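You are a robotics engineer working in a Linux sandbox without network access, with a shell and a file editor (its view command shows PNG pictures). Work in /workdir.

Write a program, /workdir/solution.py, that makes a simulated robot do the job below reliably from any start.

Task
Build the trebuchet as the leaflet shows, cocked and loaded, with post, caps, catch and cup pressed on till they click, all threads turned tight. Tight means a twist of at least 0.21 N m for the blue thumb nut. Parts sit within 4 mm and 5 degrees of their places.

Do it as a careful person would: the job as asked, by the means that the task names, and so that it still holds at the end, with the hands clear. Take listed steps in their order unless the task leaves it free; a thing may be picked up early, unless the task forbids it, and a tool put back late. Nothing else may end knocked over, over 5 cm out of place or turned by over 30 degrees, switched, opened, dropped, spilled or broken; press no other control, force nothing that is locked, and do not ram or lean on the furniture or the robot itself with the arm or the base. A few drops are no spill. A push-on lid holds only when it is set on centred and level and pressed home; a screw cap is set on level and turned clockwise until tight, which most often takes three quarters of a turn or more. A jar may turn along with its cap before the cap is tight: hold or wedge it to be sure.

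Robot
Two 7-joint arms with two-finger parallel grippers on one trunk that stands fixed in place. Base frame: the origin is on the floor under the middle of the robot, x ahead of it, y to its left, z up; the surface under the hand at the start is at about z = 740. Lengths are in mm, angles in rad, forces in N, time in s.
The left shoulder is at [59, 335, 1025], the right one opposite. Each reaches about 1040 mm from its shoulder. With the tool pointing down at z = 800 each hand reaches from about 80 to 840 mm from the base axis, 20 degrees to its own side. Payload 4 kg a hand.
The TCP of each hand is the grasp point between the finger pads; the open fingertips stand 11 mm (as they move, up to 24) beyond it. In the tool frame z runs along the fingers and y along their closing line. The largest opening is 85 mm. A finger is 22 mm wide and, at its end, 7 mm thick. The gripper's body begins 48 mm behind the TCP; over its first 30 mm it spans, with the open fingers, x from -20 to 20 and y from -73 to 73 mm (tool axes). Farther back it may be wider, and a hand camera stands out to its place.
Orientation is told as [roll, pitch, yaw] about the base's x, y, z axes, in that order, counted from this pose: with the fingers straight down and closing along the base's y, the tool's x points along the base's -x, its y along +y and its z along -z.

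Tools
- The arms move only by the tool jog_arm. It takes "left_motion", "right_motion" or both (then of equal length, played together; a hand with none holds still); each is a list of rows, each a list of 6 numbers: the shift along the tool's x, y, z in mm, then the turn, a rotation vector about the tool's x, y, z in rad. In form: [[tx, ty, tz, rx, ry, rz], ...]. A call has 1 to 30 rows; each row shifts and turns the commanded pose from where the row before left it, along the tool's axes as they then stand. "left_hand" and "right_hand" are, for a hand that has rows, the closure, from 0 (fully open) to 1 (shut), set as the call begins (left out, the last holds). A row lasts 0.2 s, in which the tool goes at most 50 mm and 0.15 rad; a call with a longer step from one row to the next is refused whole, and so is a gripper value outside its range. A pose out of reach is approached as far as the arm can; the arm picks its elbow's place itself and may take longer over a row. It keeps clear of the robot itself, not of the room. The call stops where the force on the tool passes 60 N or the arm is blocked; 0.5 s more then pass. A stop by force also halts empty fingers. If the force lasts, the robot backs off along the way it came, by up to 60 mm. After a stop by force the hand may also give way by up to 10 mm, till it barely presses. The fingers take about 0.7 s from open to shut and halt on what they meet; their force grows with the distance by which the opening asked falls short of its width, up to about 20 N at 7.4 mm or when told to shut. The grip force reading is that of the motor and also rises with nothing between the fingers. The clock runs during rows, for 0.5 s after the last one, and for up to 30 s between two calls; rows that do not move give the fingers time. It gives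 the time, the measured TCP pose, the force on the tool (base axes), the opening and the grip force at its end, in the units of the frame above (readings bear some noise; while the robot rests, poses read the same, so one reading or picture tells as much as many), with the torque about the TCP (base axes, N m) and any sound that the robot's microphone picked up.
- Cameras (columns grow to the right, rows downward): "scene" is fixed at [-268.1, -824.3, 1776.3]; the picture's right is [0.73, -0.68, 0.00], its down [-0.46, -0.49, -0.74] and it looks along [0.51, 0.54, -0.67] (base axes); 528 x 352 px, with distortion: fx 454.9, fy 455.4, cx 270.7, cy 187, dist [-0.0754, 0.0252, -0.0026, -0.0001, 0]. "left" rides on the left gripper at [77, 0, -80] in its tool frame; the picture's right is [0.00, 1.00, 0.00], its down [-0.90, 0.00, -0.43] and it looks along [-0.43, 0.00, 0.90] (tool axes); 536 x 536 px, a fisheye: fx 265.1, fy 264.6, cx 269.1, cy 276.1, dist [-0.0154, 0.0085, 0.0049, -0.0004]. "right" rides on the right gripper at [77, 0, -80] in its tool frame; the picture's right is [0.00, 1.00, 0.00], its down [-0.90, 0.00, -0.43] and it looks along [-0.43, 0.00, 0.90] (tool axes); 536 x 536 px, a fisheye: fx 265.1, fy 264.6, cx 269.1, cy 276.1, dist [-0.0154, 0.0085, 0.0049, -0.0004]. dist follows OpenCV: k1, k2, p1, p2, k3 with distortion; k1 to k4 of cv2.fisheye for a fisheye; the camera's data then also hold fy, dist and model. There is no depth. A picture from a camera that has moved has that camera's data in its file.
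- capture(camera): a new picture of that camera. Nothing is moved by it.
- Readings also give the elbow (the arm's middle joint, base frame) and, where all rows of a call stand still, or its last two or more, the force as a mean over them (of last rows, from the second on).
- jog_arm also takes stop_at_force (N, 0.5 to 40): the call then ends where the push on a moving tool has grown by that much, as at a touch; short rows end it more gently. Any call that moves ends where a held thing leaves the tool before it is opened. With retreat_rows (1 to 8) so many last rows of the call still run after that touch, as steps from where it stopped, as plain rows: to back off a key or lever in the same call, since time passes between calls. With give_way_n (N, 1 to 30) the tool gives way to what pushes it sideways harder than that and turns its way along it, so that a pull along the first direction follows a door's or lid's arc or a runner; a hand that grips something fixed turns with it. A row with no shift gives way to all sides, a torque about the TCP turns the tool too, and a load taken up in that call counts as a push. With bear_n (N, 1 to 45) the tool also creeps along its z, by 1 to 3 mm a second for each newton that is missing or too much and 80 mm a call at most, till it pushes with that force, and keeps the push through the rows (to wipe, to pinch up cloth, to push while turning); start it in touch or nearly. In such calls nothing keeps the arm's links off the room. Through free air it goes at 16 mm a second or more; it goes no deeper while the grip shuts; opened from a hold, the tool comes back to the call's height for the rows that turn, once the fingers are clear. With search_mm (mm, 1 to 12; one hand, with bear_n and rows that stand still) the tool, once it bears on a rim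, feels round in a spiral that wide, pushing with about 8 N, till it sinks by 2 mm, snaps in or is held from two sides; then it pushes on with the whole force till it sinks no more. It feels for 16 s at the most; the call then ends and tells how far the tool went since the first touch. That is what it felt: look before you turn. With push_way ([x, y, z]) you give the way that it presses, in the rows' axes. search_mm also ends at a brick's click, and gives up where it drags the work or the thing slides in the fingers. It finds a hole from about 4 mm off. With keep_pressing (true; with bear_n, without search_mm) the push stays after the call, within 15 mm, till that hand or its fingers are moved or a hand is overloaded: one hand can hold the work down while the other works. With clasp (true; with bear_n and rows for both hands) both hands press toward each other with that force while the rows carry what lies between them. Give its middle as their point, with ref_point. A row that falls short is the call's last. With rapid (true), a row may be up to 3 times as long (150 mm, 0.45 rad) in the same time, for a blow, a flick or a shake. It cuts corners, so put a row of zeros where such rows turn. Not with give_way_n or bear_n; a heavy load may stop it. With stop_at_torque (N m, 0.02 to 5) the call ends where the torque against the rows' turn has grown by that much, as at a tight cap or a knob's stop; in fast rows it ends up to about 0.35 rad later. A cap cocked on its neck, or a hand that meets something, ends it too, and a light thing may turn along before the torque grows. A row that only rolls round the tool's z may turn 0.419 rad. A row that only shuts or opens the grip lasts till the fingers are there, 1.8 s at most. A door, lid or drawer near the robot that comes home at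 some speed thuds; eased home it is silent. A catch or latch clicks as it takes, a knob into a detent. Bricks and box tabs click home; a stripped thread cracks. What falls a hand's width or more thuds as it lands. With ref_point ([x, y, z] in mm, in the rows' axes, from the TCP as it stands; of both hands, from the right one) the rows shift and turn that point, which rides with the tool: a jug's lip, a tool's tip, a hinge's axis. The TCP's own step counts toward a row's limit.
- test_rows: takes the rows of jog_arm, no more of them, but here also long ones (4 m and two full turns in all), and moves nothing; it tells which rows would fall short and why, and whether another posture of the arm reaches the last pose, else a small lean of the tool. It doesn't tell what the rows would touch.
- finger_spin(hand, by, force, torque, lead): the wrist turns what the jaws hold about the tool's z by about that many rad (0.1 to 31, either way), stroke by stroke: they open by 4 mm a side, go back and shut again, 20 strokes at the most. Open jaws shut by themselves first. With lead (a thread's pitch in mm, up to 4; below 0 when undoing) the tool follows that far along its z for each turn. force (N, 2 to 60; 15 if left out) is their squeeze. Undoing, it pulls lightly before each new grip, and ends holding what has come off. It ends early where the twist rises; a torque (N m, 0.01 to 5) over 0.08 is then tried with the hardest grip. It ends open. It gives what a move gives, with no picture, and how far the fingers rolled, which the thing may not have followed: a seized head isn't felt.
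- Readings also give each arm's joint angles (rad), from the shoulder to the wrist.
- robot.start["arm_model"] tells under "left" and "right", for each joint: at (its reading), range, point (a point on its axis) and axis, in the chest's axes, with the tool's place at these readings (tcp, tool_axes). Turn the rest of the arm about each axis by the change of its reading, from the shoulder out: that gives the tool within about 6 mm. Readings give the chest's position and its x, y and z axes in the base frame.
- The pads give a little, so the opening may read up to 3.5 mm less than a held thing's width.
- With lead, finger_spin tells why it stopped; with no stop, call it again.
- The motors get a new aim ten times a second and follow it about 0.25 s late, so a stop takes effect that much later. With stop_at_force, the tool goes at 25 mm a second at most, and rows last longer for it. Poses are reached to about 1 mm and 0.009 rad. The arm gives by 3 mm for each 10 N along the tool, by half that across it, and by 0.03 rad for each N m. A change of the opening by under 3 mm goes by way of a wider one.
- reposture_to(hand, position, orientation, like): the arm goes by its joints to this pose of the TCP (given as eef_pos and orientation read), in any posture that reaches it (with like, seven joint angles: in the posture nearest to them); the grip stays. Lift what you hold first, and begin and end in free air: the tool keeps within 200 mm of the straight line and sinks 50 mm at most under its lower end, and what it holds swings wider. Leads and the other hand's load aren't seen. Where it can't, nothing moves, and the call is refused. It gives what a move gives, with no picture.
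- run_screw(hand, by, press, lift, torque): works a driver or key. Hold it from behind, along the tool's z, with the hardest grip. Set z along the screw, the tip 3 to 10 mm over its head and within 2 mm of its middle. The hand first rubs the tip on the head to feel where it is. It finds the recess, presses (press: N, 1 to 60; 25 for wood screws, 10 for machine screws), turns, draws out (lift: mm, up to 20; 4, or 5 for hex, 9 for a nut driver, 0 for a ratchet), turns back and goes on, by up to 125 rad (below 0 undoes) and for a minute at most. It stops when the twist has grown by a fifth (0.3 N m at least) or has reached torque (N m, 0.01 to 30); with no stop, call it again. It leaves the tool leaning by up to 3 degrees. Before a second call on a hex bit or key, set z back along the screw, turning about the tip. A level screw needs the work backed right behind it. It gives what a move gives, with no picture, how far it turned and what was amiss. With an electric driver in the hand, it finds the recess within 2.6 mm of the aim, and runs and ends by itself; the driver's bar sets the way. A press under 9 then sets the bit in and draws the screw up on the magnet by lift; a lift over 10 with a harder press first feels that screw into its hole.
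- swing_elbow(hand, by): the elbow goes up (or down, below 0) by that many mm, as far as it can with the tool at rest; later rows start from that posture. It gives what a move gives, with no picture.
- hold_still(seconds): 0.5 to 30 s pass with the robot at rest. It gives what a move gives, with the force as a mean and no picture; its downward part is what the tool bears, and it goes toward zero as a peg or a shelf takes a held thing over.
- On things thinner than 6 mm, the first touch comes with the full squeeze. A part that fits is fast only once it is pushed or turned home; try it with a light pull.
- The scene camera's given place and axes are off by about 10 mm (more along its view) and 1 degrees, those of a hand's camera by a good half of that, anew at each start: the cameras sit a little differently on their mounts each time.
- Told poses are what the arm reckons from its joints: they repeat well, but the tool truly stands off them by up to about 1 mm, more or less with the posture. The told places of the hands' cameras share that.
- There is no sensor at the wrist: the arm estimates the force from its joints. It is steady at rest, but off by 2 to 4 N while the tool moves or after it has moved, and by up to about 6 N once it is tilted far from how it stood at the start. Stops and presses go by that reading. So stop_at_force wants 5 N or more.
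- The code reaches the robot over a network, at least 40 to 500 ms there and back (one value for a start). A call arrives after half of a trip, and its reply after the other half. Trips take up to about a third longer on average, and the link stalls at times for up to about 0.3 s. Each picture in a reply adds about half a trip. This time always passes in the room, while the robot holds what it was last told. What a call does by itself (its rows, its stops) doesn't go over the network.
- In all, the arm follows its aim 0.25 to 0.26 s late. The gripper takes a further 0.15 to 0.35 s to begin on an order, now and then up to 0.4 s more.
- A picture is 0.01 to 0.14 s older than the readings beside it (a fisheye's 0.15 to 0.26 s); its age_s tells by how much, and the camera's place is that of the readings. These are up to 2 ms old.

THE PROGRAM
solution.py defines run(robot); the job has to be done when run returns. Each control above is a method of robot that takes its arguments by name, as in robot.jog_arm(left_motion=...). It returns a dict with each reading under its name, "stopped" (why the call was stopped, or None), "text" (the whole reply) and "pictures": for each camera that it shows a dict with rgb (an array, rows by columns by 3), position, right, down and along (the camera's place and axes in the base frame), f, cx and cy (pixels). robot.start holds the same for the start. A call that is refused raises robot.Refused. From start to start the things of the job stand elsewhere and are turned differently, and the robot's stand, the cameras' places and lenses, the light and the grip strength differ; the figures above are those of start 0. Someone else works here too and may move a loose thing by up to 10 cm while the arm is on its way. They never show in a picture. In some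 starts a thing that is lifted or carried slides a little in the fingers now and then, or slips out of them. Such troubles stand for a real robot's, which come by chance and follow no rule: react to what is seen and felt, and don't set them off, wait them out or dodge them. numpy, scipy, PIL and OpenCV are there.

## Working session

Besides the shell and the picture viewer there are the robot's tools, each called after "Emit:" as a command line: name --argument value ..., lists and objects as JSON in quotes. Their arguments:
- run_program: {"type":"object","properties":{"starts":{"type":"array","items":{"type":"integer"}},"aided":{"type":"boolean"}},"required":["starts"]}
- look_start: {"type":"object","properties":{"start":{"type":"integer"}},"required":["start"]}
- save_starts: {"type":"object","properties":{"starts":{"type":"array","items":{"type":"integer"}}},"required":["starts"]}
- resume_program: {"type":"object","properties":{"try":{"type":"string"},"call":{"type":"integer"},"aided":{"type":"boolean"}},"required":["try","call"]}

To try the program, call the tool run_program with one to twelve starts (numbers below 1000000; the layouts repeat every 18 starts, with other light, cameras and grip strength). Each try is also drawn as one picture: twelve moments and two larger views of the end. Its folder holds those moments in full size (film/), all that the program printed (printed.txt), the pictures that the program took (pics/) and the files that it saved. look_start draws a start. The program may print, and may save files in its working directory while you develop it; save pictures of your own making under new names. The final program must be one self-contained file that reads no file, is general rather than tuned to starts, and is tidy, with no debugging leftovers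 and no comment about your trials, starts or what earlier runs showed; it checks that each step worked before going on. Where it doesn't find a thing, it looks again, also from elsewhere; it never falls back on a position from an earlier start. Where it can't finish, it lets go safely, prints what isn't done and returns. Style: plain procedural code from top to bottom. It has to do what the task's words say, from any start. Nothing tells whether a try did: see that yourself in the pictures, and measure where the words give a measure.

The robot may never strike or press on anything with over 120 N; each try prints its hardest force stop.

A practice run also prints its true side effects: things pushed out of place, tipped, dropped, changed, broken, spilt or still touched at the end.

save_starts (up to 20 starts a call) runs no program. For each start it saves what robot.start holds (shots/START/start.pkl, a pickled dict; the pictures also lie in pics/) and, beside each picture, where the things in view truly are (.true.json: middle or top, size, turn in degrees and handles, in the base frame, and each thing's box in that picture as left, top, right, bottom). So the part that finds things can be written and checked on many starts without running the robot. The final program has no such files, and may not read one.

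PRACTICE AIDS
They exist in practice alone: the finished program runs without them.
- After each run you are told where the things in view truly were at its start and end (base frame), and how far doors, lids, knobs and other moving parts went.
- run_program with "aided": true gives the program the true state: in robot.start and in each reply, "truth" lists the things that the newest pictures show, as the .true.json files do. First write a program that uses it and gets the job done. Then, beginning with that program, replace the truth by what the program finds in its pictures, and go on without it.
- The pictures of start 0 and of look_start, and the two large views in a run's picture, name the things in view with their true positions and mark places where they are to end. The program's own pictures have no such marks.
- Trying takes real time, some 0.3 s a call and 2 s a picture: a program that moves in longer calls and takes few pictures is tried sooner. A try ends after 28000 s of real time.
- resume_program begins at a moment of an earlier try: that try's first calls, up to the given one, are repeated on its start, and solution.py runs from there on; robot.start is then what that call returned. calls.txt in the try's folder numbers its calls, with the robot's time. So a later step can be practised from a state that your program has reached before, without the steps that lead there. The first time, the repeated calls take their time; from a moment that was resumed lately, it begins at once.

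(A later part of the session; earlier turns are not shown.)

```bash
cd /workdir && cat dev/p3_vision.py dev/p4_find.py
```

```text
# ---------------------------------------------------------------- the hand
TABLE = 740.0
DOWN = np.diag([-1.0, 1.0, -1.0])
MOUNT = frame(ry(-np.radians(25.5)) @ rz(np.pi / 2), (77, 0, -80))


def tip_reach(opening):
    """How far the fingertips stand beyond the TCP."""
    return np.sqrt(57.5 ** 2 - (opening / 2 - 5.7) ** 2) - 33


def finger_solids(opening, grow=0.0):
    w, tip, solids = opening / 2, tip_reach(opening), []
    for s in (-1, 1):
        for half, y0, y1, z0, z1 in ((11, w, w + 7.5, tip - 37.5, tip), (8, w + 7, w + 14, tip - 40, tip - 6),
                                     (17, w + 1, w + 32, tip - 52, tip - 37), (17, 6 + w / 2, w + 42, -62, tip - 50),
                                     (17, 6, 67 + w / 4.7, -92, -58)):
            solids.append(box((-half - grow, s * (y0 - grow), z0), (half + grow, s * (y1 + grow), z1 + grow)))
    return solids + [slab(20 + grow, 43, -104, -48 + grow)]


# ---------------------------------------------------------------- pictures
def pixels(view, pts):
    """Where the fisheye picture shows points of the base frame."""
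    p = (pts - view['cam'][:3, 3]) @ view['cam'][:3, :3]
    r = np.hypot(p[..., 0], p[..., 1]) + 1e-9
    t = np.minimum(np.arctan2(r, p[..., 2]), 1.5)
    k, t2 = view['dist'], t * t
    s = t * (1 + t2 * (k[0] + t2 * (k[1] + t2 * (k[2] + t2 * k[3])))) / r
    return np.stack([view['f'] * s * p[..., 0] + view['cx'], view['fy'] * s * p[..., 1] + view['cy']], -1)


def rays(view, uv):
    """The directions, in the base frame, in which these places of the picture lie."""
    q = (uv - (view['cx'], view['cy'])) / (view['f'], view['fy'])
    t = np.linspace(0, 1.6, 200)
    t = np.interp(length(q), t * np.polyval(np.r_[view['dist'][3::-1], 1], t * t), t)[..., None]
    return np.concatenate([unit(q) * np.sin(t), np.cos(t)], -1) @ view['cam'][:3, :3].T


def in_picture(view, uv):
    return (np.abs(uv - 267.5).max(-1) < 262) & (length(uv - (view['cx'], view['cy'])) < 295)


def sample(image, uv, how=cv2.INTER_LINEAR):
    flat = uv.reshape(-1, 2).astype(np.float32)
    pad = np.zeros((512 - len(flat) % 512, 2), np.float32)
    got = cv2.remap(image, np.vstack([flat, pad]).reshape(-1, 512, 2), None, how)
    return got.reshape(-1, *image.shape[2:])[:len(flat)].reshape(uv.shape[:-1] + image.shape[2:])


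def hidden(pts, eye, solids, slack=0.3):
    """Which of the points a solid hides from the eye."""
    out = np.zeros(len(pts), bool)
    for S, half, is_round in solids:
        p, e = (pts - S[:3, 3]) @ S[:3, :3], (eye - S[:3, 3]) @ S[:3, :3]
        d, half = e - p + 1e-9, half - slack
        a, b = (-half - p) / d, (half - p) / d
        t0, t1 = np.maximum(np.minimum(a, b).max(1), 0), np.minimum(np.maximum(a, b).min(1), 1)
        hit = t0 < t1
        if is_round:
            t = np.clip(-(p[:, :2] * d[:, :2]).sum(1) / (d[:, :2] ** 2).sum(1), t0, t1)
            hit &= length(p[:, :2] + t[:, None] * d[:, :2]) < half[0]
        out |= hit
    return out


def in_the_way(solids, eye, point, radius):
    """Those solids that may hide something within the radius of the point."""
    way, far = unit(point - eye), length(point - eye)
    near = []
    for solid in solids:
        to = solid[0][:3, 3] - eye
        if length(to - way * np.clip(to @ way, 0, far)) < radius + length(solid[1]):
            near.append(solid)
    return near


def make_view(picture, hand, opening, mount):
    told = frame(Rotation.from_matrix(np.c_[picture['right'], picture['down'], picture['along']]).as_matrix(),
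                 picture['position'])
    soft = cv2.GaussianBlur(picture['rgb'].astype(np.float32), (0, 0), 0.7)
    view = {key: picture[key] for key in ('f', 'fy', 'cx', 'cy', 'dist')}
    view.update(hand=hand, opening=opening, tool=told @ inv(MOUNT), soft=soft)
    view['cam'] = view['tool'] @ mount
    view['fingers'] = placed(finger_solids(opening, 1.0), view['tool'])
    view['gx'], view['gy'] = (cv2.Sobel(soft, cv2.CV_32F, dx, 1 - dx, ksize=1, scale=0.5) for dx in (1, 0))
    view['grain'] = max(0.5, float(np.median(length(view['gx'][100:350, 100:430]))))
    return view


# ---------------------------------------------------------------- fitting shapes to edges
def outline(form, eye):
    """Edge points of a shape and their directions, with rods and balls as the eye (in the shape's axes) sees them."""
    pts, tan = [form['pts']], [form['tan']]
    for a, b, r in form['rods']:
        a, b = np.array(a, float), np.array(b, float)
        if length(b - a) == 0:
            far, to = length(eye - a), unit(eye - a)
            u, w = unit(np.cross(to, [0.3, 0.5, 0.1])), np.arange(90)[:, None] * 2 * np.pi / 90
            out = np.cos(w) * u + np.sin(w) * np.cross(to, u)
            pts.append(a + to * r * r / far + out * r * np.sqrt(max(0, 1 - (r / far) ** 2)))
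            tan.append(np.cross(to, out))
            continue
        axis, n = unit(b - a), max(2, int(length(b - a) / 1.5))
        to = (eye - a) - axis * ((eye - a) @ axis)
        c = r / (length(to) + 1e-9)
        for side in (-1, 1) if c < 0.9 else ():
            out = unit(to) * c + side * np.sqrt(1 - c * c) * np.cross(axis, unit(to))
            pts.append(a + r * out + np.outer((np.arange(n) + 0.5) / n, b - a))
            tan.append(np.tile(axis, (n, 1)))
    return np.vstack(pts), np.vstack(tan)


def find_edges(view, uv, normal, reach):
    """For each point, how far along its normal the picture's edge lies, and how plain that edge is (0 to 1)."""
    s = np.arange(-np.ceil(reach * 2) - 1, np.ceil(reach * 2) + 2) * 0.5
    line = uv[:, None] + s[None, :, None] * normal[:, None]
    lines = line + np.array([-1, 0, 1])[:, None, None, None] * normal[:, None, ::-1] * (1, -1)
    gx, gy = (sample(view[key], lines, cv2.INTER_CUBIC).mean(0) for key in ('gx', 'gy'))
    g = gx * normal[:, None, :1] + gy * normal[:, None, 1:]
    g = np.maximum(g @ view['change'], 0) if 'change' in view else length(g)
    a, b, c = g[:, :-2], g[:, 1:-1], g[:, 2:]
    score = np.where((b >= a) & (b > c), b * np.exp(-(s[1:-1] / reach) ** 2), 0)
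    rows, i = np.arange(len(uv)), score.argmax(1)
    a, b, c = a[rows, i], b[rows, i], c[rows, i]
    off = s[1 + i] + np.clip(0.25 * (a - c) / (a - 2 * b + c - 1e-9), -0.5, 0.5)
    return off, np.clip((b / view['grain'] - 1.5) / 3, 0, 1) * (score[rows, i] > 0)


def measure(view, form, T, others, reach):
    """The visible edge points of a shape at T, the pixels they move by per mm, their misfit and its weight."""
    eye = view['cam'][:3, 3]
    pts, tan = outline(form, apply(inv(T), eye))
    pts, tan = apply(T, pts), tan @ T[:3, :3].T
    uv = pixels(view, pts)
    along = pixels(view, pts + 0.5 * tan) - uv
    ok = in_picture(view, uv) & (length(along) > 0.08)
    ok[ok] = ~hidden(pts[ok], eye, placed(form['solids'], T) + others)
    pts, uv, normal = pts[ok], uv[ok], unit(along[ok][:, ::-1] * (1, -1))
    slope = ((pixels(view, pts + 0.1 * np.eye(3)[:, None]) - uv) * normal).sum(2).T * 10
    return (pts, slope) + find_edges(view, uv, normal, reach)


def solve(J, misfit, weight, stiffness, drift, reach):
    """Robust least squares for the step that takes up the misfits, held by a prior from which it has drifted so far."""
    step = np.zeros(J.shape[1])
    for scale in (reach,) + (max(0.35, reach / 4),) * 4:
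        w = weight / (1 + ((misfit - J @ step) / scale) ** 2) / max(0.5, reach / 3) ** 2
        step = np.linalg.solve(J.T @ (J * w[:, None]) + stiffness, J.T @ (w * misfit) - stiffness @ drift)
    return step


def fit(views, form, T, sigma, others, reaches=(6, 4, 2.5, 1.5, 1.5), axes=None):
    """The pose near T at which the shape's edges lie on the pictures' edges, and the share of them that do.

    sigma says how far it may well be off: three shifts and three turns, along and about the given axes."""
    axes = frame(p=apply(T, form['middle'])) if axes is None else axes
    R, body = axes[:3, :3], inv(axes) @ T
    stiffness, drift = np.diag(1 / np.array(sigma, float) ** 2), np.zeros(6)
    blockers = [in_the_way(others + v['fingers'], v['cam'][:3, 3], apply(T, form['middle']), form['radius'] + 10)
                for v in views]
    for reach in reaches:
        got = [measure(v, form, T, b, reach) for v, b in zip(views, blockers)]
        pts, slope, misfit, weight = (np.concatenate(column) for column in zip(*got))
        if len(pts) < 12:
            return T, 0.0
        J = np.c_[slope @ R, np.cross(pts - apply(axes, drift[:3]), slope) @ R]
        step = solve(J, misfit, weight, stiffness, drift, reach)
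        drift = drift + step
        T = axes @ frame(turn(drift[3:]), drift[:3]) @ body
    return T, float(np.mean(weight * (np.abs(misfit - J @ step) < 0.75)))


def calibrate(views, base):
    """How a camera truly sits on its hand, and where the base is, from that camera's pictures of the base.

    The first rounds go by the plate's rim alone, where wood turns to blue."""
    rim = shape([loop(oblong(169.7, 64.7), 15.3)], SHAPES['base']['solids'][:1], gap=4.0)
    sigma = np.array([20, 20, 0.01, 1e-5, 1e-5, 0.1] + [8] * 3 + [0.012] * 3)
    drift, start, mount = np.zeros(12), base, MOUNT
    for reach in (24, 16, 10, 6, 5, 4, 3, 2, 1.5, 1.5):
        rows = []
        for view in views:
            R, view = view['tool'][:3, :3], dict(view, cam=view['tool'] @ mount)
            if reach > 5:
                view['change'] = np.array([0.7, 0, -0.7])
            pts, slope, misfit, weight = measure(view, rim if reach > 5 else SHAPES['base'], base, view['fingers'], reach)
            rows.append((np.c_[slope, np.cross(pts - base[:3, 3], slope), -slope @ R,
                               -np.cross(pts - view['cam'][:3, 3], slope) @ R], misfit, weight))
        J, misfit, weight = (np.concatenate(column) for column in zip(*rows))
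        step = solve(J, misfit, weight, np.diag(1 / sigma ** 2), drift, reach)
        drift = drift + step
        base, mount = nudge(start, drift[:6]), nudge(MOUNT, drift[6:])
    for view in views:
        view['cam'] = view['tool'] @ mount
    return mount, base, float(np.mean(weight * (np.abs(misfit - J @ step) < 0.75)))


# ---------------------------------------------------------------- finding things
# Samples of each colour as log(red / green), log(blue / green) and log(brightness), all relative to the table's.
COLOURS = dict(
    table=[(0, 0, 0.2), (0, 0.02, -0.25)],
    grey=[(0.16, -0.13, -0.25), (0.18, -0.15, 0.2), (0.19, -0.17, 0.65)],
    dark=[(-0.02, 0.05, -0.95), (0.13, -0.1, -0.9), (0.15, -0.12, -1.5)],
    sage=[(0.07, -0.17, -0.6), (0.11, -0.22, -0.2), (0.13, -0.21, 0.25)],
    cream=[(0.25, -0.32, -0.05), (0.22, -0.28, 0.5)],
    wood=[(0.36, -0.47, 0.3), (0.42, -0.52, -0.3), (0.5, -0.6, 0.1)],
    teal=[(-0.55, -0.23, -0.6), (-0.55, -0.23, 0), (-0.22, -0.2, 0.2)],
    purple=[(0.42, 0, 0.3), (0.55, 0.1, -0.5), (0.8, 0.25, -0.3)],
    red=[(0.7, -0.18, 0.1), (1.2, -0.27, -0.4)],
    orange=[(0.75, -0.65, 0.2), (0.83, -1.0, -0.2)],
    yellow=[(0.3, -0.75, 0.4), (0.35, -1.2, 0)],
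    blue=[(-0.1, 0.2, 0.3), (-0.22, 0.32, -0.2), (-0.25, 0.4, -0.7)],
)
NAMES = list(COLOURS)


def tones(rgb, table):
    log = np.log((rgb + 6) / (table + 6)).astype(np.float32)
    return np.stack([log[..., 0] - log[..., 1], log[..., 2] - log[..., 1], log.mean(-1)], -1)


def classify(tone):
    """The number of the nearest colour."""
    scale = np.array([1, 1, 0.22], np.float32)
    samples = np.array([s for name in NAMES for s in COLOURS[name]], np.float32) * scale
    number = np.array([i for i, name in enumerate(NAMES) for _ in COLOURS[name]], np.uint8)
    return number[((samples ** 2).sum(1) - 2 * (tone * scale) @ samples.T).argmin(-1)]


def table_colour(views):
    """The table's colour in one camera's pictures: the bluest part of the work area and what is like it."""
    pts = grid(np.arange(300, 850, 10.0), np.arange(-500, 500, 10.0), [TABLE]).reshape(-1, 3)
    rgb = np.vstack([sample(v['soft'], uv[in_picture(v, uv)]) for v in views for uv in [pixels(v, pts)]])
    tone = tones(rgb, np.zeros(3))
    blueness = tone[:, 1] - 0.3 * np.abs(tone[:, 0] + tone[:, 1])
    table = np.median(rgb[blueness > np.percentile(blueness, 85)], 0)
    for _ in range(2):
        table = np.median(rgb[classify(tones(rgb, table)) == 0], 0)
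    return table


def labels(view):
    """The picture as colour numbers counted from 1, with 0 where the hand or the lens's rim hides the scene."""
    if 'labels' not in view:
        uv = grid(np.arange(134) * 4 + 1.5, np.arange(134) * 4 + 1.5)[..., ::-1].reshape(-1, 2)
        eye = view['cam'][:3, 3]
        blind = ~in_picture(view, uv) | hidden(eye + 400 * rays(view, uv), eye, view['fingers'], -2)
        clear = np.kron(~blind.reshape(134, 134), np.ones((4, 4), np.uint8))
        some, table = view['soft'][2::4, 2::4][clear[2::4, 2::4] > 0], view['table']
        blue = some[classify(tones(some, table)) == 0]
        if len(blue) > 600:
            table = np.median(blue, 0)
        view['labels'] = (classify(tones(view['soft'], table)) + 1) * clear
    return view['labels']


# For each kind: its colours, and the turns that take it from upright to the other ways in which it can lie.
ON_SIDE, ON_END = rx(np.pi / 2), ry(np.pi / 2)
LOOKS = dict(
    base=('wood', []), rack=('wood cream', []), rest=('wood cream', []), leaflet=('cream grey', []),
    ring=('dark grey', []), ball=('orange', []),
    arm=('teal', [FLIP]), tower=('cream', [ON_SIDE]), post=('sage', [ON_END, ON_SIDE]), tie=('teal', [ON_SIDE]),
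    catch=('red', [ON_END, ON_SIDE, FLIP]), cap=('purple', [ON_SIDE, ON_END, FLIP]), block=('grey dark', [ON_SIDE]),
    disc=('grey cream', [ON_SIDE]), nut=('blue', [ON_SIDE]), cup=('yellow', [FLIP, ON_SIDE]))
LAYERS = np.array([3, 7, 12, 17, 23, 30, 38, 47, 60, 80, 100, 120, 140, 153])
CELL = 3.0
FLAT, LEANING = (5, 5, 0.02, 2e-4, 2e-4, 0.15), (3, 3, 0.3, 0.04, 0.04, 0.05)
FREE = (5, 5, 2, 0.06, 0.06, 0.15)


def middle(thing):
    return apply(thing['T'], SHAPES[thing['kind']]['middle'])


def solids_of(things):
    return [solid for t in things for solid in placed(SHAPES[t['kind']]['solids'], t['T'])]


def others_than(job, thing):
    return [t for t in job['things'] if t is not thing and t['T'] is not None]


def ground(things, xy):
    """The height of what a loose thing would lie on at these places: the table, or the plate of the base or rack."""
    z = np.full(xy.shape[:-1], TABLE)
    for t in things:
        if t['kind'] in ('base', 'rack'):
            S, half, _ = solids_of([t])[0]
            z[np.all(np.abs((xy - S[:2, 3]) @ S[:2, :2]) < half[:2], -1)] = S[2, 3] + half[2]
    return z


def lying(kind, R):
    """The pose of a thing so turned, with its lowest point at height 0 and its middle over the origin."""
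    form = SHAPES[kind]
    return frame(R, np.r_[-(R @ form['middle'])[:2], -(form['skin'] @ R[2]).min() if kind != 'base' else 0])


def turn_between(kind, A, B):
    """The least angle between two poses of a thing, given its symmetries."""
    trace = np.einsum('ij,sji->s', A[:3, :3].T @ B[:3, :3], ALIKE[kind][:, :3, :3]).max()
    return np.arccos(np.clip((trace - 1) / 2, -1, 1))


def coloured(label, kind):
    return np.isin(label, [NAMES.index(name) + 1 for name in LOOKS[kind][0].split()])


def evidence(view, kind, things):
    """Two pictures: where the view shows the kind's colours, and where known things leave it clear at all."""
    seen = (labels(view) > 0).astype(np.uint8)
    for t in things:
        for solid in solids_of([t])[t['kind'] in ('base', 'rack'):]:
            pts = solid_points([solid], max(8, solid[1].max() / 4))
            ahead = (pts - view['cam'][:3, 3]) @ view['cam'][:3, 2] > 20
            if ahead.any():
                cv2.fillConvexPoly(seen, cv2.convexHull(pixels(view, pts[ahead]).round().astype(np.int32)), 0)
    return np.dstack([coloured(labels(view), kind) * seen, seen]).astype(np.float32)


def share(views, proofs, pts, prior=0.2):
    """The share of the views, the nearer counting more, that show the wanted colour at each point."""
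    total = np.zeros(pts.shape[:-1] + (2,)) + (0.05 * prior, 0.05)
    for view, proof in zip(views, proofs):
        total += sample(proof, pixels(view, pts)) * (9e4 / ((pts - view['cam'][:3, 3]) ** 2).sum(-1))[..., None]
    return total[..., 0] / total[..., 1]


def template(kind, T):
    """Points of the search layers in a thing at T and just round it, as (x, y, layer), and the weight of each."""
    form, rng = SHAPES[kind], np.random.default_rng(0)
    skin = apply(T, form['skin'])
    gap = max(1.5, form['radius'] / 45)
    layers = np.flatnonzero((LAYERS < min(skin[:, 2].max(), form['top'])) & (LAYERS > skin[:, 2].min()))
    cells = grid(*[np.arange(skin[:, i].min() - 12, skin[:, i].max() + 12, gap) for i in (0, 1)], layers).reshape(-1, 3)
    depth = depth_in(np.c_[cells[:, :2], LAYERS[cells[:, 2].astype(int)]], placed(form['solids'], T))
    inside = rng.permutation(cells[depth > 1.2])[:90]
    around = rng.permutation(cells[(depth < -3) & (depth > -7 - gap)])[:70]
    return np.vstack([inside, around]), np.r_[np.full(len(inside), 1 / len(inside)), np.full(len(around), -0.6 / len(around))]


def guesses(kind, views, proofs, things, rests, centre, reach):
    """Poses round the centre at which the kind's colours fill its shape and end there, the likeliest first."""
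    radius = SHAPES[kind]['radius']
    cell = CELL if radius < 100 else 1.5 * CELL
    rim = int((radius + 20) / cell)
    half = (np.array(reach) / cell).astype(int)
    xy = centre[:2] + cell * grid(*[np.arange(-n - rim, n + rim + 1) for n in half])
    floor, shares, found = ground(things, xy), {}, []
    for rest in rests:
        cells, weights = template(kind, rest)
        for k in set(cells[:, 2].astype(int)) - set(shares):
            shares[k] = share(views, proofs, np.dstack([xy, floor + LAYERS[k]])).astype(np.float32)
        tried = []
        for yaw in np.linspace(0, 2 * np.pi, 24 * int(np.ceil(radius / 40)), endpoint=False):
            T = frame(rz(yaw)) @ rest
            if any(turn_between(kind, T, U) < 0.01 for U in tried):
                continue
            tried.append(T)
            score = np.zeros(2 * half + 1, np.float32)
            for (i, j), k, w in zip((cells[:, :2] @ rz(yaw)[:2, :2].T / cell + rim).round().astype(int), cells[:, 2], weights):
                score += np.float32(w) * shares[int(k)][i:i + score.shape[0], j:j + score.shape[1]]
            for _ in range(4):
                i, j = np.unravel_index(score.argmax(), score.shape)
                found.append((score[i, j], shift(*xy[i + rim, j + rim], floor[i + rim, j + rim]) @ T))
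                score[max(0, i - 6):i + 7, max(0, j - 6):j + 7] = -1
    found.sort(key=lambda f: -f[0])
    kept, centre = [], SHAPES[kind]['middle']
    for score, T in found:
        if score > max(0.12, 0.45 * found[0][0]) and len(kept) < 10 and not any(
                length(apply(T, centre) - apply(U, centre)) < 0.4 * radius and turn_between(kind, T, U) < 0.6 for U in kept):
            kept.append(T)
    return kept


def best_views(views, kind, T, blockers, count):
    """The views that show the most of a thing at T, the largest."""
    pts = apply(T, SHAPES[kind]['core'][:30])

    def worth(view):
        eye = view['cam'][:3, 3]
        near = in_the_way(blockers + view['fingers'], eye, pts.mean(0), SHAPES[kind]['radius'])
        return np.mean(in_picture(view, pixels(view, pts)) & ~hidden(pts, eye, near)) / length(pts.mean(0) - eye)

    ranked = sorted([(worth(view), i) for i, view in enumerate(views)], reverse=True)
    return [views[i] for w, i in ranked[:count] if w > 0.4 * ranked[0][0]]


def filled(views, kind, T, blockers):
    """The share of a thing at T that the views show in its colours."""
    pts, right, seen = apply(T, SHAPES[kind]['core']), 0, 3
    for view in views:
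        eye, label = view['cam'][:3, 3], sample(labels(view), pixels(view, pts), cv2.INTER_NEAREST)
        label = label[(label > 0) & ~hidden(pts, eye, in_the_way(blockers, eye, pts.mean(0), SHAPES[kind]['radius']))]
        right, seen = right + coloured(label, kind).sum(), seen + len(label)
    return right / seen


def judge(job, thing, views, seeds, sigma):
    """Fits a thing from each of the seeds. Gives the best pose, or None, and how well that fits (0 to 1)."""
    kind, blockers = thing['kind'], solids_of(others_than(job, thing))
    form = SHAPES[kind]

    def attempt(T):
        use = best_views(views, kind, T, blockers, 5)
        if not use:
            return None, 0.0
        T, support = fit(use, form, T, sigma, blockers)
        return T, support * filled(use, kind, T, blockers)

    ranked = sorted([attempt(T) for T in seeds] + [(None, 0.0)], key=lambda found: -found[1])
    best, wide = ranked[0], np.abs(form['skin'][:, :2]).max()
    for T, quality in ranked[:2]:
        for _ in range(2 * (0.1 < quality < 0.55 and quality > 0.6 * best[1])):
            axes = frame(p=apply(T, form['middle']))
            near = [axes @ frame(rz(s * 6 / wide)) @ inv(axes) @ T for s in (-1, 1)]
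            U, better = max([attempt(U) for U in near + [T @ shift(s * 5) for s in (-1, 1)]], key=lambda found: found[1])
            if better < quality + 0.02:
                break
            T, quality = U, better
        best = max(best, (T, quality), key=lambda found: found[1])
    return best


def find(job, thing, views, centre, reach, tumbled=False):
    """Seeks a thing by its colours within reach of the centre, as judge does from seeds."""
    kind, things = thing['kind'], others_than(job, thing)
    rests = [lying(kind, R) for R in [np.eye(3)] + LOOKS[kind][1] * tumbled]
    if kind == 'arm':
        rests = [shift(z=12.5) @ rests[0]] + rests * tumbled
    seeds = guesses(kind, views, [evidence(view, kind, things) for view in views], things, rests, centre, reach)
    if kind == 'leaflet':
        seeds = [T for T in seeds if T[0, 0] > 0.7]
    return judge(job, thing, views, seeds, FREE if len(views) > 1 and (tumbled or kind == 'arm') else FLAT)
```

```bash
cd /workdir && cat dev/p5_move.py dev/p6_plan.py
```

```text
# ---------------------------------------------------------------- reach and room
SIDE = dict(left=1, right=-1)
UP = np.array([0, 0, 1.0])
MARGINS = (0, 2, 4, 8, 12, 18)
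CORNER = np.array([100.0, -900.0])


def posture(hand, T):
    """For tool poses: the wrist's distance from the shoulder, its bearing, how far it bends and how far it is wound."""
    z, s = T[..., :3, 2], SIDE[hand]
    arm = T[..., :3, 3] - 309.5 * z - (59, 335 * s, 1025)
    far, way = length(arm), unit(arm)
    along = ((421 ** 2 - 314 ** 2 + far ** 2) / (2 * far))[..., None]
    forearm = unit(arm - way * along - unit(UP - way * way[..., 2:]) * np.sqrt(np.maximum(421 ** 2 - along ** 2, 0)))
    hinge = np.cross(forearm, z) + 0.5 * unit(np.cross(UP, way))
    winding = s * np.arctan2(-(hinge * T[..., :3, 0]).sum(-1), (hinge * T[..., :3, 1]).sum(-1))
    return far, np.arctan2(arm[..., 1], arm[..., 0]), np.arccos((forearm * z).sum(-1)), (winding + 0.4) % (2 * np.pi) - 0.4


def strain(hand, T):
    """A cost for tool poses near the arm's limits; infinite beyond them."""
    far, _, bend, winding = posture(hand, T)
    able = (far < 718) & (far > 243) & (bend < 1.92) & (winding > 0.05) & (winding < 5.4)
    return np.where(able, np.maximum(far - 690, 0) / 40 + np.maximum(np.abs(winding - 2.7) - 2.2, 0), np.inf)


def upright(p, yaw, lean=(0, 0, 0)):
    return frame(turn(lean) @ rz(yaw) @ DOWN, p)


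def lean_and_yaw(hand, T):
    """A tool pose's lean as a rotation vector, and its yaw, counted on as the wrist winds."""
    lean = unit(np.cross(-UP, T[:3, 2])) * np.arccos(np.clip(-T[2, 2], -1, 1))
    level = turn(-lean) @ T[:3, :3] @ DOWN
    _, bearing, _, winding = posture(hand, T)
    near = bearing + SIDE[hand] * winding
    return lean, near + wrap(np.arctan2(level[1, 0], level[0, 0]) - near)


def in_reach(hand, p, yaw):
    """A tool pose at p that leans outward just enough to be reached."""
    axis = unit(np.cross(np.array(p) - (59, 335 * SIDE[hand], 0), UP))
    for lean in np.arange(0, 0.8, 0.05):
        T = upright(p, yaw, lean * axis)
        if posture(hand, T)[0] < 700:
            break
    return T


def hand_solids(opening):
    return finger_solids(opening) + [slab(12, 20, -121, -85, -44), slab(18, 14, -116, -85, 80),
                                     slab(23, 48, -172, -140, 57), drum(39, -180, -104), drum(50, -350, -180)]


@cache
def hand_cloud(closed, opened):
    """Points on the hand with its fingers between two openings. The last column tells the sparse ones."""
    pads = [s for w in (closed + 3, opened) for i, s in enumerate(finger_solids(w)[:10]) if i % 5 < 2]
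    pads += [box((-11, s * (closed / 2 + 1.5), tip_reach(closed) - 1), (11, s * (opened / 2 + 7.5), tip_reach(closed)))
             for s in (-1, 1)]
    rest = [s for i, s in enumerate(hand_solids(opened)) if i >= 10 or i % 5 >= 2]
    fine, sparse = solid_points(pads, 5.0), solid_points(rest[:-1], 9.0)
    sparse = np.vstack([sparse[depth_in(sparse + (0, 0, 3), rest) < 0], solid_points(rest[-1:], 25.0)])
    return np.vstack([np.c_[fine, np.zeros(len(fine))], np.c_[sparse, np.ones(len(sparse))]])


def terrain(job, without=None):
    """Maps of the height of all known things, in cells of 2 mm, widened by each of the margins in turn.

    What stands to the left and right of the work area is not known, so it counts as tall."""
    heights, sides = np.zeros((550, 900), np.float32), []
    for t in others_than(job, None):
        pts = apply(t['T'], SHAPES[t['kind']]['skin'])
        sides += [pts[:, 1].min(), pts[:, 1].max()]
        if t is not without:
            np.maximum.at(heights, cells_at(pts), (pts[:, 2] - TABLE).astype(np.float32))
    if len(sides) > 20:
        y = CORNER[1] + 2 * np.arange(900)
        heights[175:, (y < min(sides) - 125) | (y > max(sides) + 125)] = 200
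    maps = [cv2.dilate(heights, cv2.getStructuringElement(cv2.MORPH_ELLIPSE, (r + 1, r + 1))) for r in MARGINS]
    return np.array([TABLE + 0.9 + m + 0.2 * r * (m > 0) for m, r in zip(maps, MARGINS)])


def cells_at(pts):
    i, j = ((pts[:, :2] - CORNER) / 2 + 0.5).astype(int).T
    return np.clip(i, 0, 549), np.clip(j, 0, 899)


def headroom(land, cloud, T):
    """For each margin, how far the cloud could sink from the tool pose T; below 0 it would collide."""
    pts = apply(T, cloud[:, :3])
    level = np.minimum(np.arange(len(MARGINS))[:, None] + cloud[:, 3].astype(int), len(MARGINS) - 1)
    return (pts[:, 2] - 3 * cloud[:, 3] - land[(level,) + cells_at(pts)]).min(1)


# ---------------------------------------------------------------- moving
def command(job, name, **args):
    job['reply'] = getattr(job['robot'], name)(**args)
    job['heard'] += str(job['reply'].get('heard') or '')
    return job['reply']


def tool(job, hand):
    reply = job['reply']
    return frame(Rotation.from_euler('xyz', reply[hand + '_orientation']).as_matrix() @ DOWN, reply[hand + '_eef_pos'])


def opening(job, hand):
    return job['reply'][hand + '_opening']


def play(job, hand, poses, **options):
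    """Sends the tool through these poses, one to a row. False if it was stopped."""
    for first in range(0, len(poses), 30):
        chunk = [job['aim'][hand]] + list(poses[first:first + 30])
        steps = [inv(A) @ B for A, B in zip(chunk[:-1], chunk[1:])]
        rows = [np.r_[S[:3, 3], rotvec(S[:3, :3])].tolist() for S in steps]
        stopped = command(job, 'jog_arm', **{hand + '_motion': rows}, **options)['stopped']
        job['aim'][hand] = tool(job, hand) if stopped or 'bear_n' in options else chunk[-1]
        if stopped:
            return False
    return True


def between(hand, A, B):
    """The straight way from A to B as a function of the share gone, and its length and turn."""
    (lean0, yaw0), (lean1, yaw1) = lean_and_yaw(hand, A), lean_and_yaw(hand, B)

    def way(t):
        return upright(A[:3, 3] + t * (B[:3, 3] - A[:3, 3]), yaw0 + t * (yaw1 - yaw0), lean0 + t * (lean1 - lean0))

    return way, length(B[:3, 3] - A[:3, 3]), abs(yaw1 - yaw0) + length(lean1 - lean0)


def straight(hand, A, B, step):
    way, far, turned = between(hand, A, B)
    count = int(max(far / step, turned / 0.12)) + 1
    return [way((i + 1) / count) for i in range(count)]


def move(job, hand, T, step, **options):
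    return play(job, hand, straight(hand, job['aim'][hand], T, step), **options)


def rise(job, hand, by, step=25.0):
    return move(job, hand, shift(z=by) @ job['aim'][hand], step)


def set_opening(job, hand, width):
    return play(job, hand, [job['aim'][hand]], **{hand + '_hand': float(np.clip(1 - width / 85.2, 0, 1))})


def travel(job, hand, T, above=0.0, part=None, width=None):
    """Takes the tool over all known things to T, or as near above T as it stays that far clear of them.

    A held part is carried low, so that it does not fall far. Empty fingers go to the width on the way."""
    slack = inv(job['aim'][hand]) @ tool(job, hand)
    if length(slack[:3, 3]) > 2 or length(rotvec(slack[:3, :3])) > 0.015:
        job['aim'][hand] = tool(job, hand)
    A, now, land = job['aim'][hand], opening(job, hand), terrain(job, part)
    cloud = hand_cloud(*sorted([round(now), round(width or now)]))
    if part:
        skin = SHAPES[part['kind']]['skin']
        skin = apply(inv(part['grip']), skin[::len(skin) // 700 + 1])
        cloud = np.vstack([cloud, np.c_[skin, np.zeros(len(skin))]])
    T = shift(z=max(0, above - headroom(land, cloud, T)[2])) @ T
    way, far, turned = between(hand, A, T)
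    t = np.linspace(0, 1, int(max(far / 6, turned / 0.05)) + 2)
    z = np.array([P[2, 3] - headroom(land, cloud, P)[-1] for P in map(way, t)]) + (26 if part else 35)
    z = np.maximum(z, np.interp(t, (0, 1), (A[2, 3], T[2, 3])) if not part else min(A[2, 3], T[2, 3]))
    z[0], z[-1] = max(z[0], A[2, 3]), max(z[-1], T[2, 3])
    z = np.minimum(np.maximum.accumulate(z), np.maximum.accumulate(z[::-1])[::-1])
    apart = np.abs(t[:, None] - t) * (length((T - A)[:2, 3]) + 100 * turned)
    z = (z - 1.5 * np.maximum(apart - 10, 0)).max(1)
    step = 24.0 if part else 42.0
    rows = np.r_[0, np.cumsum(np.maximum(np.hypot(length((T - A)[:2, 3]) * t[1], np.diff(z)) / step, turned * t[1] / 0.12))]
    poses = [way(s) for s in np.interp(np.linspace(0, rows[-1], int(rows[-1]) + 2), rows, t)]
    for P, height in zip(poses, np.interp(np.linspace(0, rows[-1], len(poses)), rows, z)):
        P[2, 3] = height
    if poses[0][2, 3] > A[2, 3] + 1:
        poses = straight(hand, A, poses[0], step / 2) + poses
    if poses[-1][2, 3] > T[2, 3] + 1:
        poses += poses[-1:] + straight(hand, poses[-1], T, step / 2)
    if width is not None and abs(width - now) > 3:
        clear = next(i for i, P in enumerate(poses) if P[2, 3] >= z[0] - 1.01) + 1
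        return (play(job, hand, poses[:clear] if clear > 1 else [])
                and play(job, hand, poses[clear - 1:], **{hand + '_hand': float(np.clip(1 - width / 85.2, 0, 1))}))
    return play(job, hand, poses)


def park(job, hand):
    T = upright((330, 450 * SIDE[hand], 1060), 0.7 * SIDE[hand])
    if length((tool(job, hand) - T)[:3, 3]) > 20:
        travel(job, hand, T, width=85)


def take_turn(job, hand):
    park(job, 'left' if hand == 'right' else 'right')


def look(job, hand):
    """A picture from the hand's camera, once the arm is at rest."""
    command(job, 'hold_still', seconds=0.5)
    view = make_view(job['robot'].capture(camera=hand)['pictures'][hand], hand, opening(job, hand), job['mount'][hand])
    view['table'] = job['table'][hand]
    return view


# ---------------------------------------------------------------- choosing a grip
# For each kind, where the pads may take it: the closing direction, a point between the pads, and the width there.
X, Y, Z = np.eye(3)
PINCHES = dict(
    block=[(X, (0, 0, 15), 30), (Y, (0, 0, 15), 50)],
    tower=[(Y, (0, 0, 135), 8.2), (X, (0, 0, 146), 27.8)],
    tie=[(Y, (x, 0, 4.6), 14) for x in (0, -24, 24)] + [(Z, (0, 0, 4.6), 9.2)],
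    post=[(X, (0, 0, 127), 16), (Y, (0, 0, 143), 31), (Y, (0, 0, 100), 16)],
    arm=[(Y, (-20, 0, 4.6), 16.2), (-Y, (-20, 0, 4.6), 16.2)],
    catch=[(X, (0, 0, 22), 5.6), (X, (0, 0, 7.4), 22.6), (Y, (0, 0, 7.4), 37.5)],
    cap=[(Y, (0, 0, 7.4), 14.5), (X, (0, 0, 7.4), 34.5), (Z, (0, 0, 7.4), 14.8)],
    disc=[(Y, (0, 0, 4.5), 39.5)],
    nut=[(Y, (0, 0, 7), 29.5)],
    cup=[(Y, (0, 0, 20), 48.6)],
    ball=[(Y, (0, 0, 26), 51.5)])
CROWDING = (np.inf, np.inf, 1.6, 0.6, 0.2, 0.05, 0)
TO_TAKE, TO_LEAVE = 12, 8
# Far from the shoulder the fingers may come in a little askew; the part then rolls into line as they shut.
ASKEW = np.array([0, -0.09, 0.09, -0.18, 0.18])
ROLLS = np.array([shift(z=15) @ frame(rx(a)) @ shift(z=-15) for a in ASKEW])


@cache
def grips(kind):
    """Tool poses in a thing's axes that hold it, their widths, and a cost that grows as the pads touch less of it."""
    found, seen = [], []
    for y, point, width in PINCHES[kind]:
        for angle in np.arange(24) * np.pi / 12:
            z = turn(y * angle) @ (X if y[2] else -Z)
            axes = frame(np.c_[np.cross(y, z), y, z], point)
            if any(np.abs(ALIKE[kind] @ axes - other).max((1, 2)).min() < 0.2 for other in seen):
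                continue
            seen.append(axes)
            skin = apply(inv(axes), SHAPES[kind]['skin'])
            face = skin[np.abs(skin[:, 1] - width / 2) < 1.2]
            for across in (0, -6, 6):
                for past in (14, 11, 8, 5.5, 4, 2.7, 1.3, 0, -1.5):
                    touch = np.sum((np.abs(face[:, 0] - across) < 11) & (np.abs(face[:, 2] - past + 19) < 18.5))
                    if touch > 12 and (past > 5 or kind != 'ball'):
                        cost = 0.03 * (abs(across) + abs(point[0])) - 1.5 * np.log(touch) - 0.05 * past
                        found.append((axes @ shift(across, 0, past - tip_reach(width)), width, cost))
    poses, widths, costs = map(np.array, zip(*found))
    return poses, widths, costs - costs.min()


@cache
def hand_fits(kind, number):
    poses, widths, _ = grips(kind)
    skin = apply(inv(poses[number]), SHAPES[kind]['skin'][::3])
    return depth_in(skin[skin[:, 2] < 30], hand_solids(widths[number] + 1)).max(initial=-1) < 0


def awkwardness(job, hand, poses):
    """A cost for tool poses that lean, strain the arm, or are like one that went wrong before."""
    lean, higher = np.arccos(np.clip(-poses[..., 2, 2], -1, 1)), shift(z=70) @ poses
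    cost = np.maximum(strain(hand, poses), strain(hand, higher)) + 2 * lean ** 2
    for T in job['failed'][hand]:
        cost += 1.5 * (np.abs((poses - T)[..., :3, :] * (80, 80, 80, 1)).max((-1, -2)) < 30)
    tips = poses[..., 2, 3] - 11 * np.abs(poses[..., 2, 0]) + 11 * poses[..., 2, 2]
    return np.where((lean < 0.87) & (tips > TABLE) & (poses[..., 1, 3] * SIDE[hand] > -260), cost, np.inf)


def roomiest(land, cloud, poses, costs, limit):
    """The cost and number of the cheapest tool pose, counting how near the hand comes to other things."""
    best = (limit, None)
    for i in np.argsort(costs):
        if costs[i] >= best[0]:
            break
        clear = np.sum(headroom(land, cloud, poses[i]) >= 0)
        if poses[i][2, 2] > -0.99 and clear > 1:
            clear = min(clear, np.sum(headroom(land, cloud, poses[i] @ shift(z=-30)) >= 0))
        if costs[i] + CROWDING[clear] < best[0]:
            best = (costs[i] + CROWDING[clear], i)
    return best


def transfer(job, land, kind, start, goal, limit=12.0):
    """The cheapest way, under the limit, for one hand to take a thing at the start and leave it at the goal."""
    poses, widths, costs = grips(kind)
    starts, goals, best = start @ ALIKE[kind], goal @ ALIKE[kind], dict(cost=limit, hand=None)
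    rolls = ROLLS[:1] if len(starts) > 20 else ROLLS
    for hand in SIDE:
        leaves = goals @ poses[:, None]
        leave_costs = awkwardness(job, hand, leaves)
        takes = starts @ poses[:, None]
        able = np.isfinite(leave_costs).any(1) & (takes[..., 2, 2] < -0.5).any(1)
        takes = (takes[:, :, None] @ rolls).reshape(len(poses), -1, 4, 4)
        take_costs = np.full(takes.shape[:2], np.inf)
        take_costs[able] = awkwardness(job, hand, takes[able]) + np.tile(14 * np.abs(ASKEW[:len(rolls)]), len(starts))
        least = costs + take_costs.min(1) + leave_costs.min(1)
        for k in np.argsort(least):
            if least[k] >= best['cost']:
                break
            w, spare = widths[k], best['cost'] - costs[k]
            leave, j = roomiest(land, hand_cloud(w, w + TO_LEAVE), leaves[k], leave_costs[k], spare - take_costs[k].min())
            if j is None or not hand_fits(kind, k):
                continue
            take, i = roomiest(land, hand_cloud(w, w + TO_TAKE), takes[k], take_costs[k], spare - leave)
            if i is not None:
                best = dict(cost=costs[k] + take + leave, hand=hand, width=w, grip=poses[k], goal=goals[j],
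                            start=starts[i // len(rolls)], reach=poses[k] @ rolls[i % len(rolls)])
    return best


def free_spots(job, land, part, goal):
    """A few clear places on the table among the parts, handy for both hands."""
    spots = grid(np.arange(300, 700, 12.0), np.arange(-400, 400, 12.0), [TABLE]).reshape(-1, 3)
    spots = spots[[cv2.pointPolygonTest(job['hull'], (x, y), False) > 0 for x, y, _ in spots]]
    room = 2 * cv2.distanceTransform((land[0] < TABLE + 2).astype(np.uint8), cv2.DIST_L2, 3)[cells_at(spots)]
    tall = 2 * cv2.distanceTransform((land[0] < TABLE + 70).astype(np.uint8), cv2.DIST_L2, 3)[cells_at(spots)]
    far = np.max([length(spots + 340 * UP - (59, 335 * s, 1025)) for s in SIDE.values()], 0)
    cost = (np.maximum(far - 660, 0) + 4 * np.maximum(SHAPES[part['kind']]['radius'] + 35 - room, 0)
            + np.maximum(110 - tall, 0) + 0.1 * length(spots - (part['T'] + goal)[:3, 3] / 2))
    chosen = []
    for _ in range(3):
        chosen.append(spots[cost.argmin()])
        cost[length(spots - chosen[-1]) < 70] = np.inf
    return chosen


def tilt(kind, T):
    return np.arccos(np.clip((T @ ALIKE[kind])[:, 2, 2].max(), -1, 1))


def plan_for(job, part, goal):
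    """The next move for a part: straight to its goal, or first to a free spot where it can be taken better."""
    kind, land = part['kind'], terrain(job, part)
    best = dict(transfer(job, land, kind, part['T'], goal), final=True)
    if best['cost'] < 3:
        return best
    if best['hand'] is None:
        best['cost'] = 30.0
    skin, tried = SHAPES[kind]['skin'][::7], []
    for spot in free_spots(job, land, part, goal):
        for R in [np.eye(3)] + LOOKS[kind][1]:
            for yaw in np.arange(8) * np.pi / 4:
                T = frame(rz(yaw), spot) @ lying(kind, R)
                if (tilt(kind, T) > tilt(kind, part['T']) + 0.3 or land[(3,) + cells_at(apply(T, skin))].max() > TABLE + 2
                        or any(length(apply(U, SHAPES[kind]['middle']) - apply(T, SHAPES[kind]['middle'])) < 1
                               and turn_between(kind, T, U) < 0.1 for U in tried)):
                    continue
                tried.append(T)
                extra = 2.5 + 0.5 * part['detours'] + tilt(kind, T)
                onward = transfer(job, land, kind, T, goal, min(12.0, best['cost'] - extra))
                if onward['hand'] is None and tilt(kind, T) > tilt(kind, part['T']) - 0.5:
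                    continue
                extra += onward['cost']
                first = transfer(job, land, kind, part['T'], T, min(12.0, best['cost'] - extra))
                if first['hand']:
                    best = dict(first, cost=first['cost'] + extra, final=False)
    return best
```

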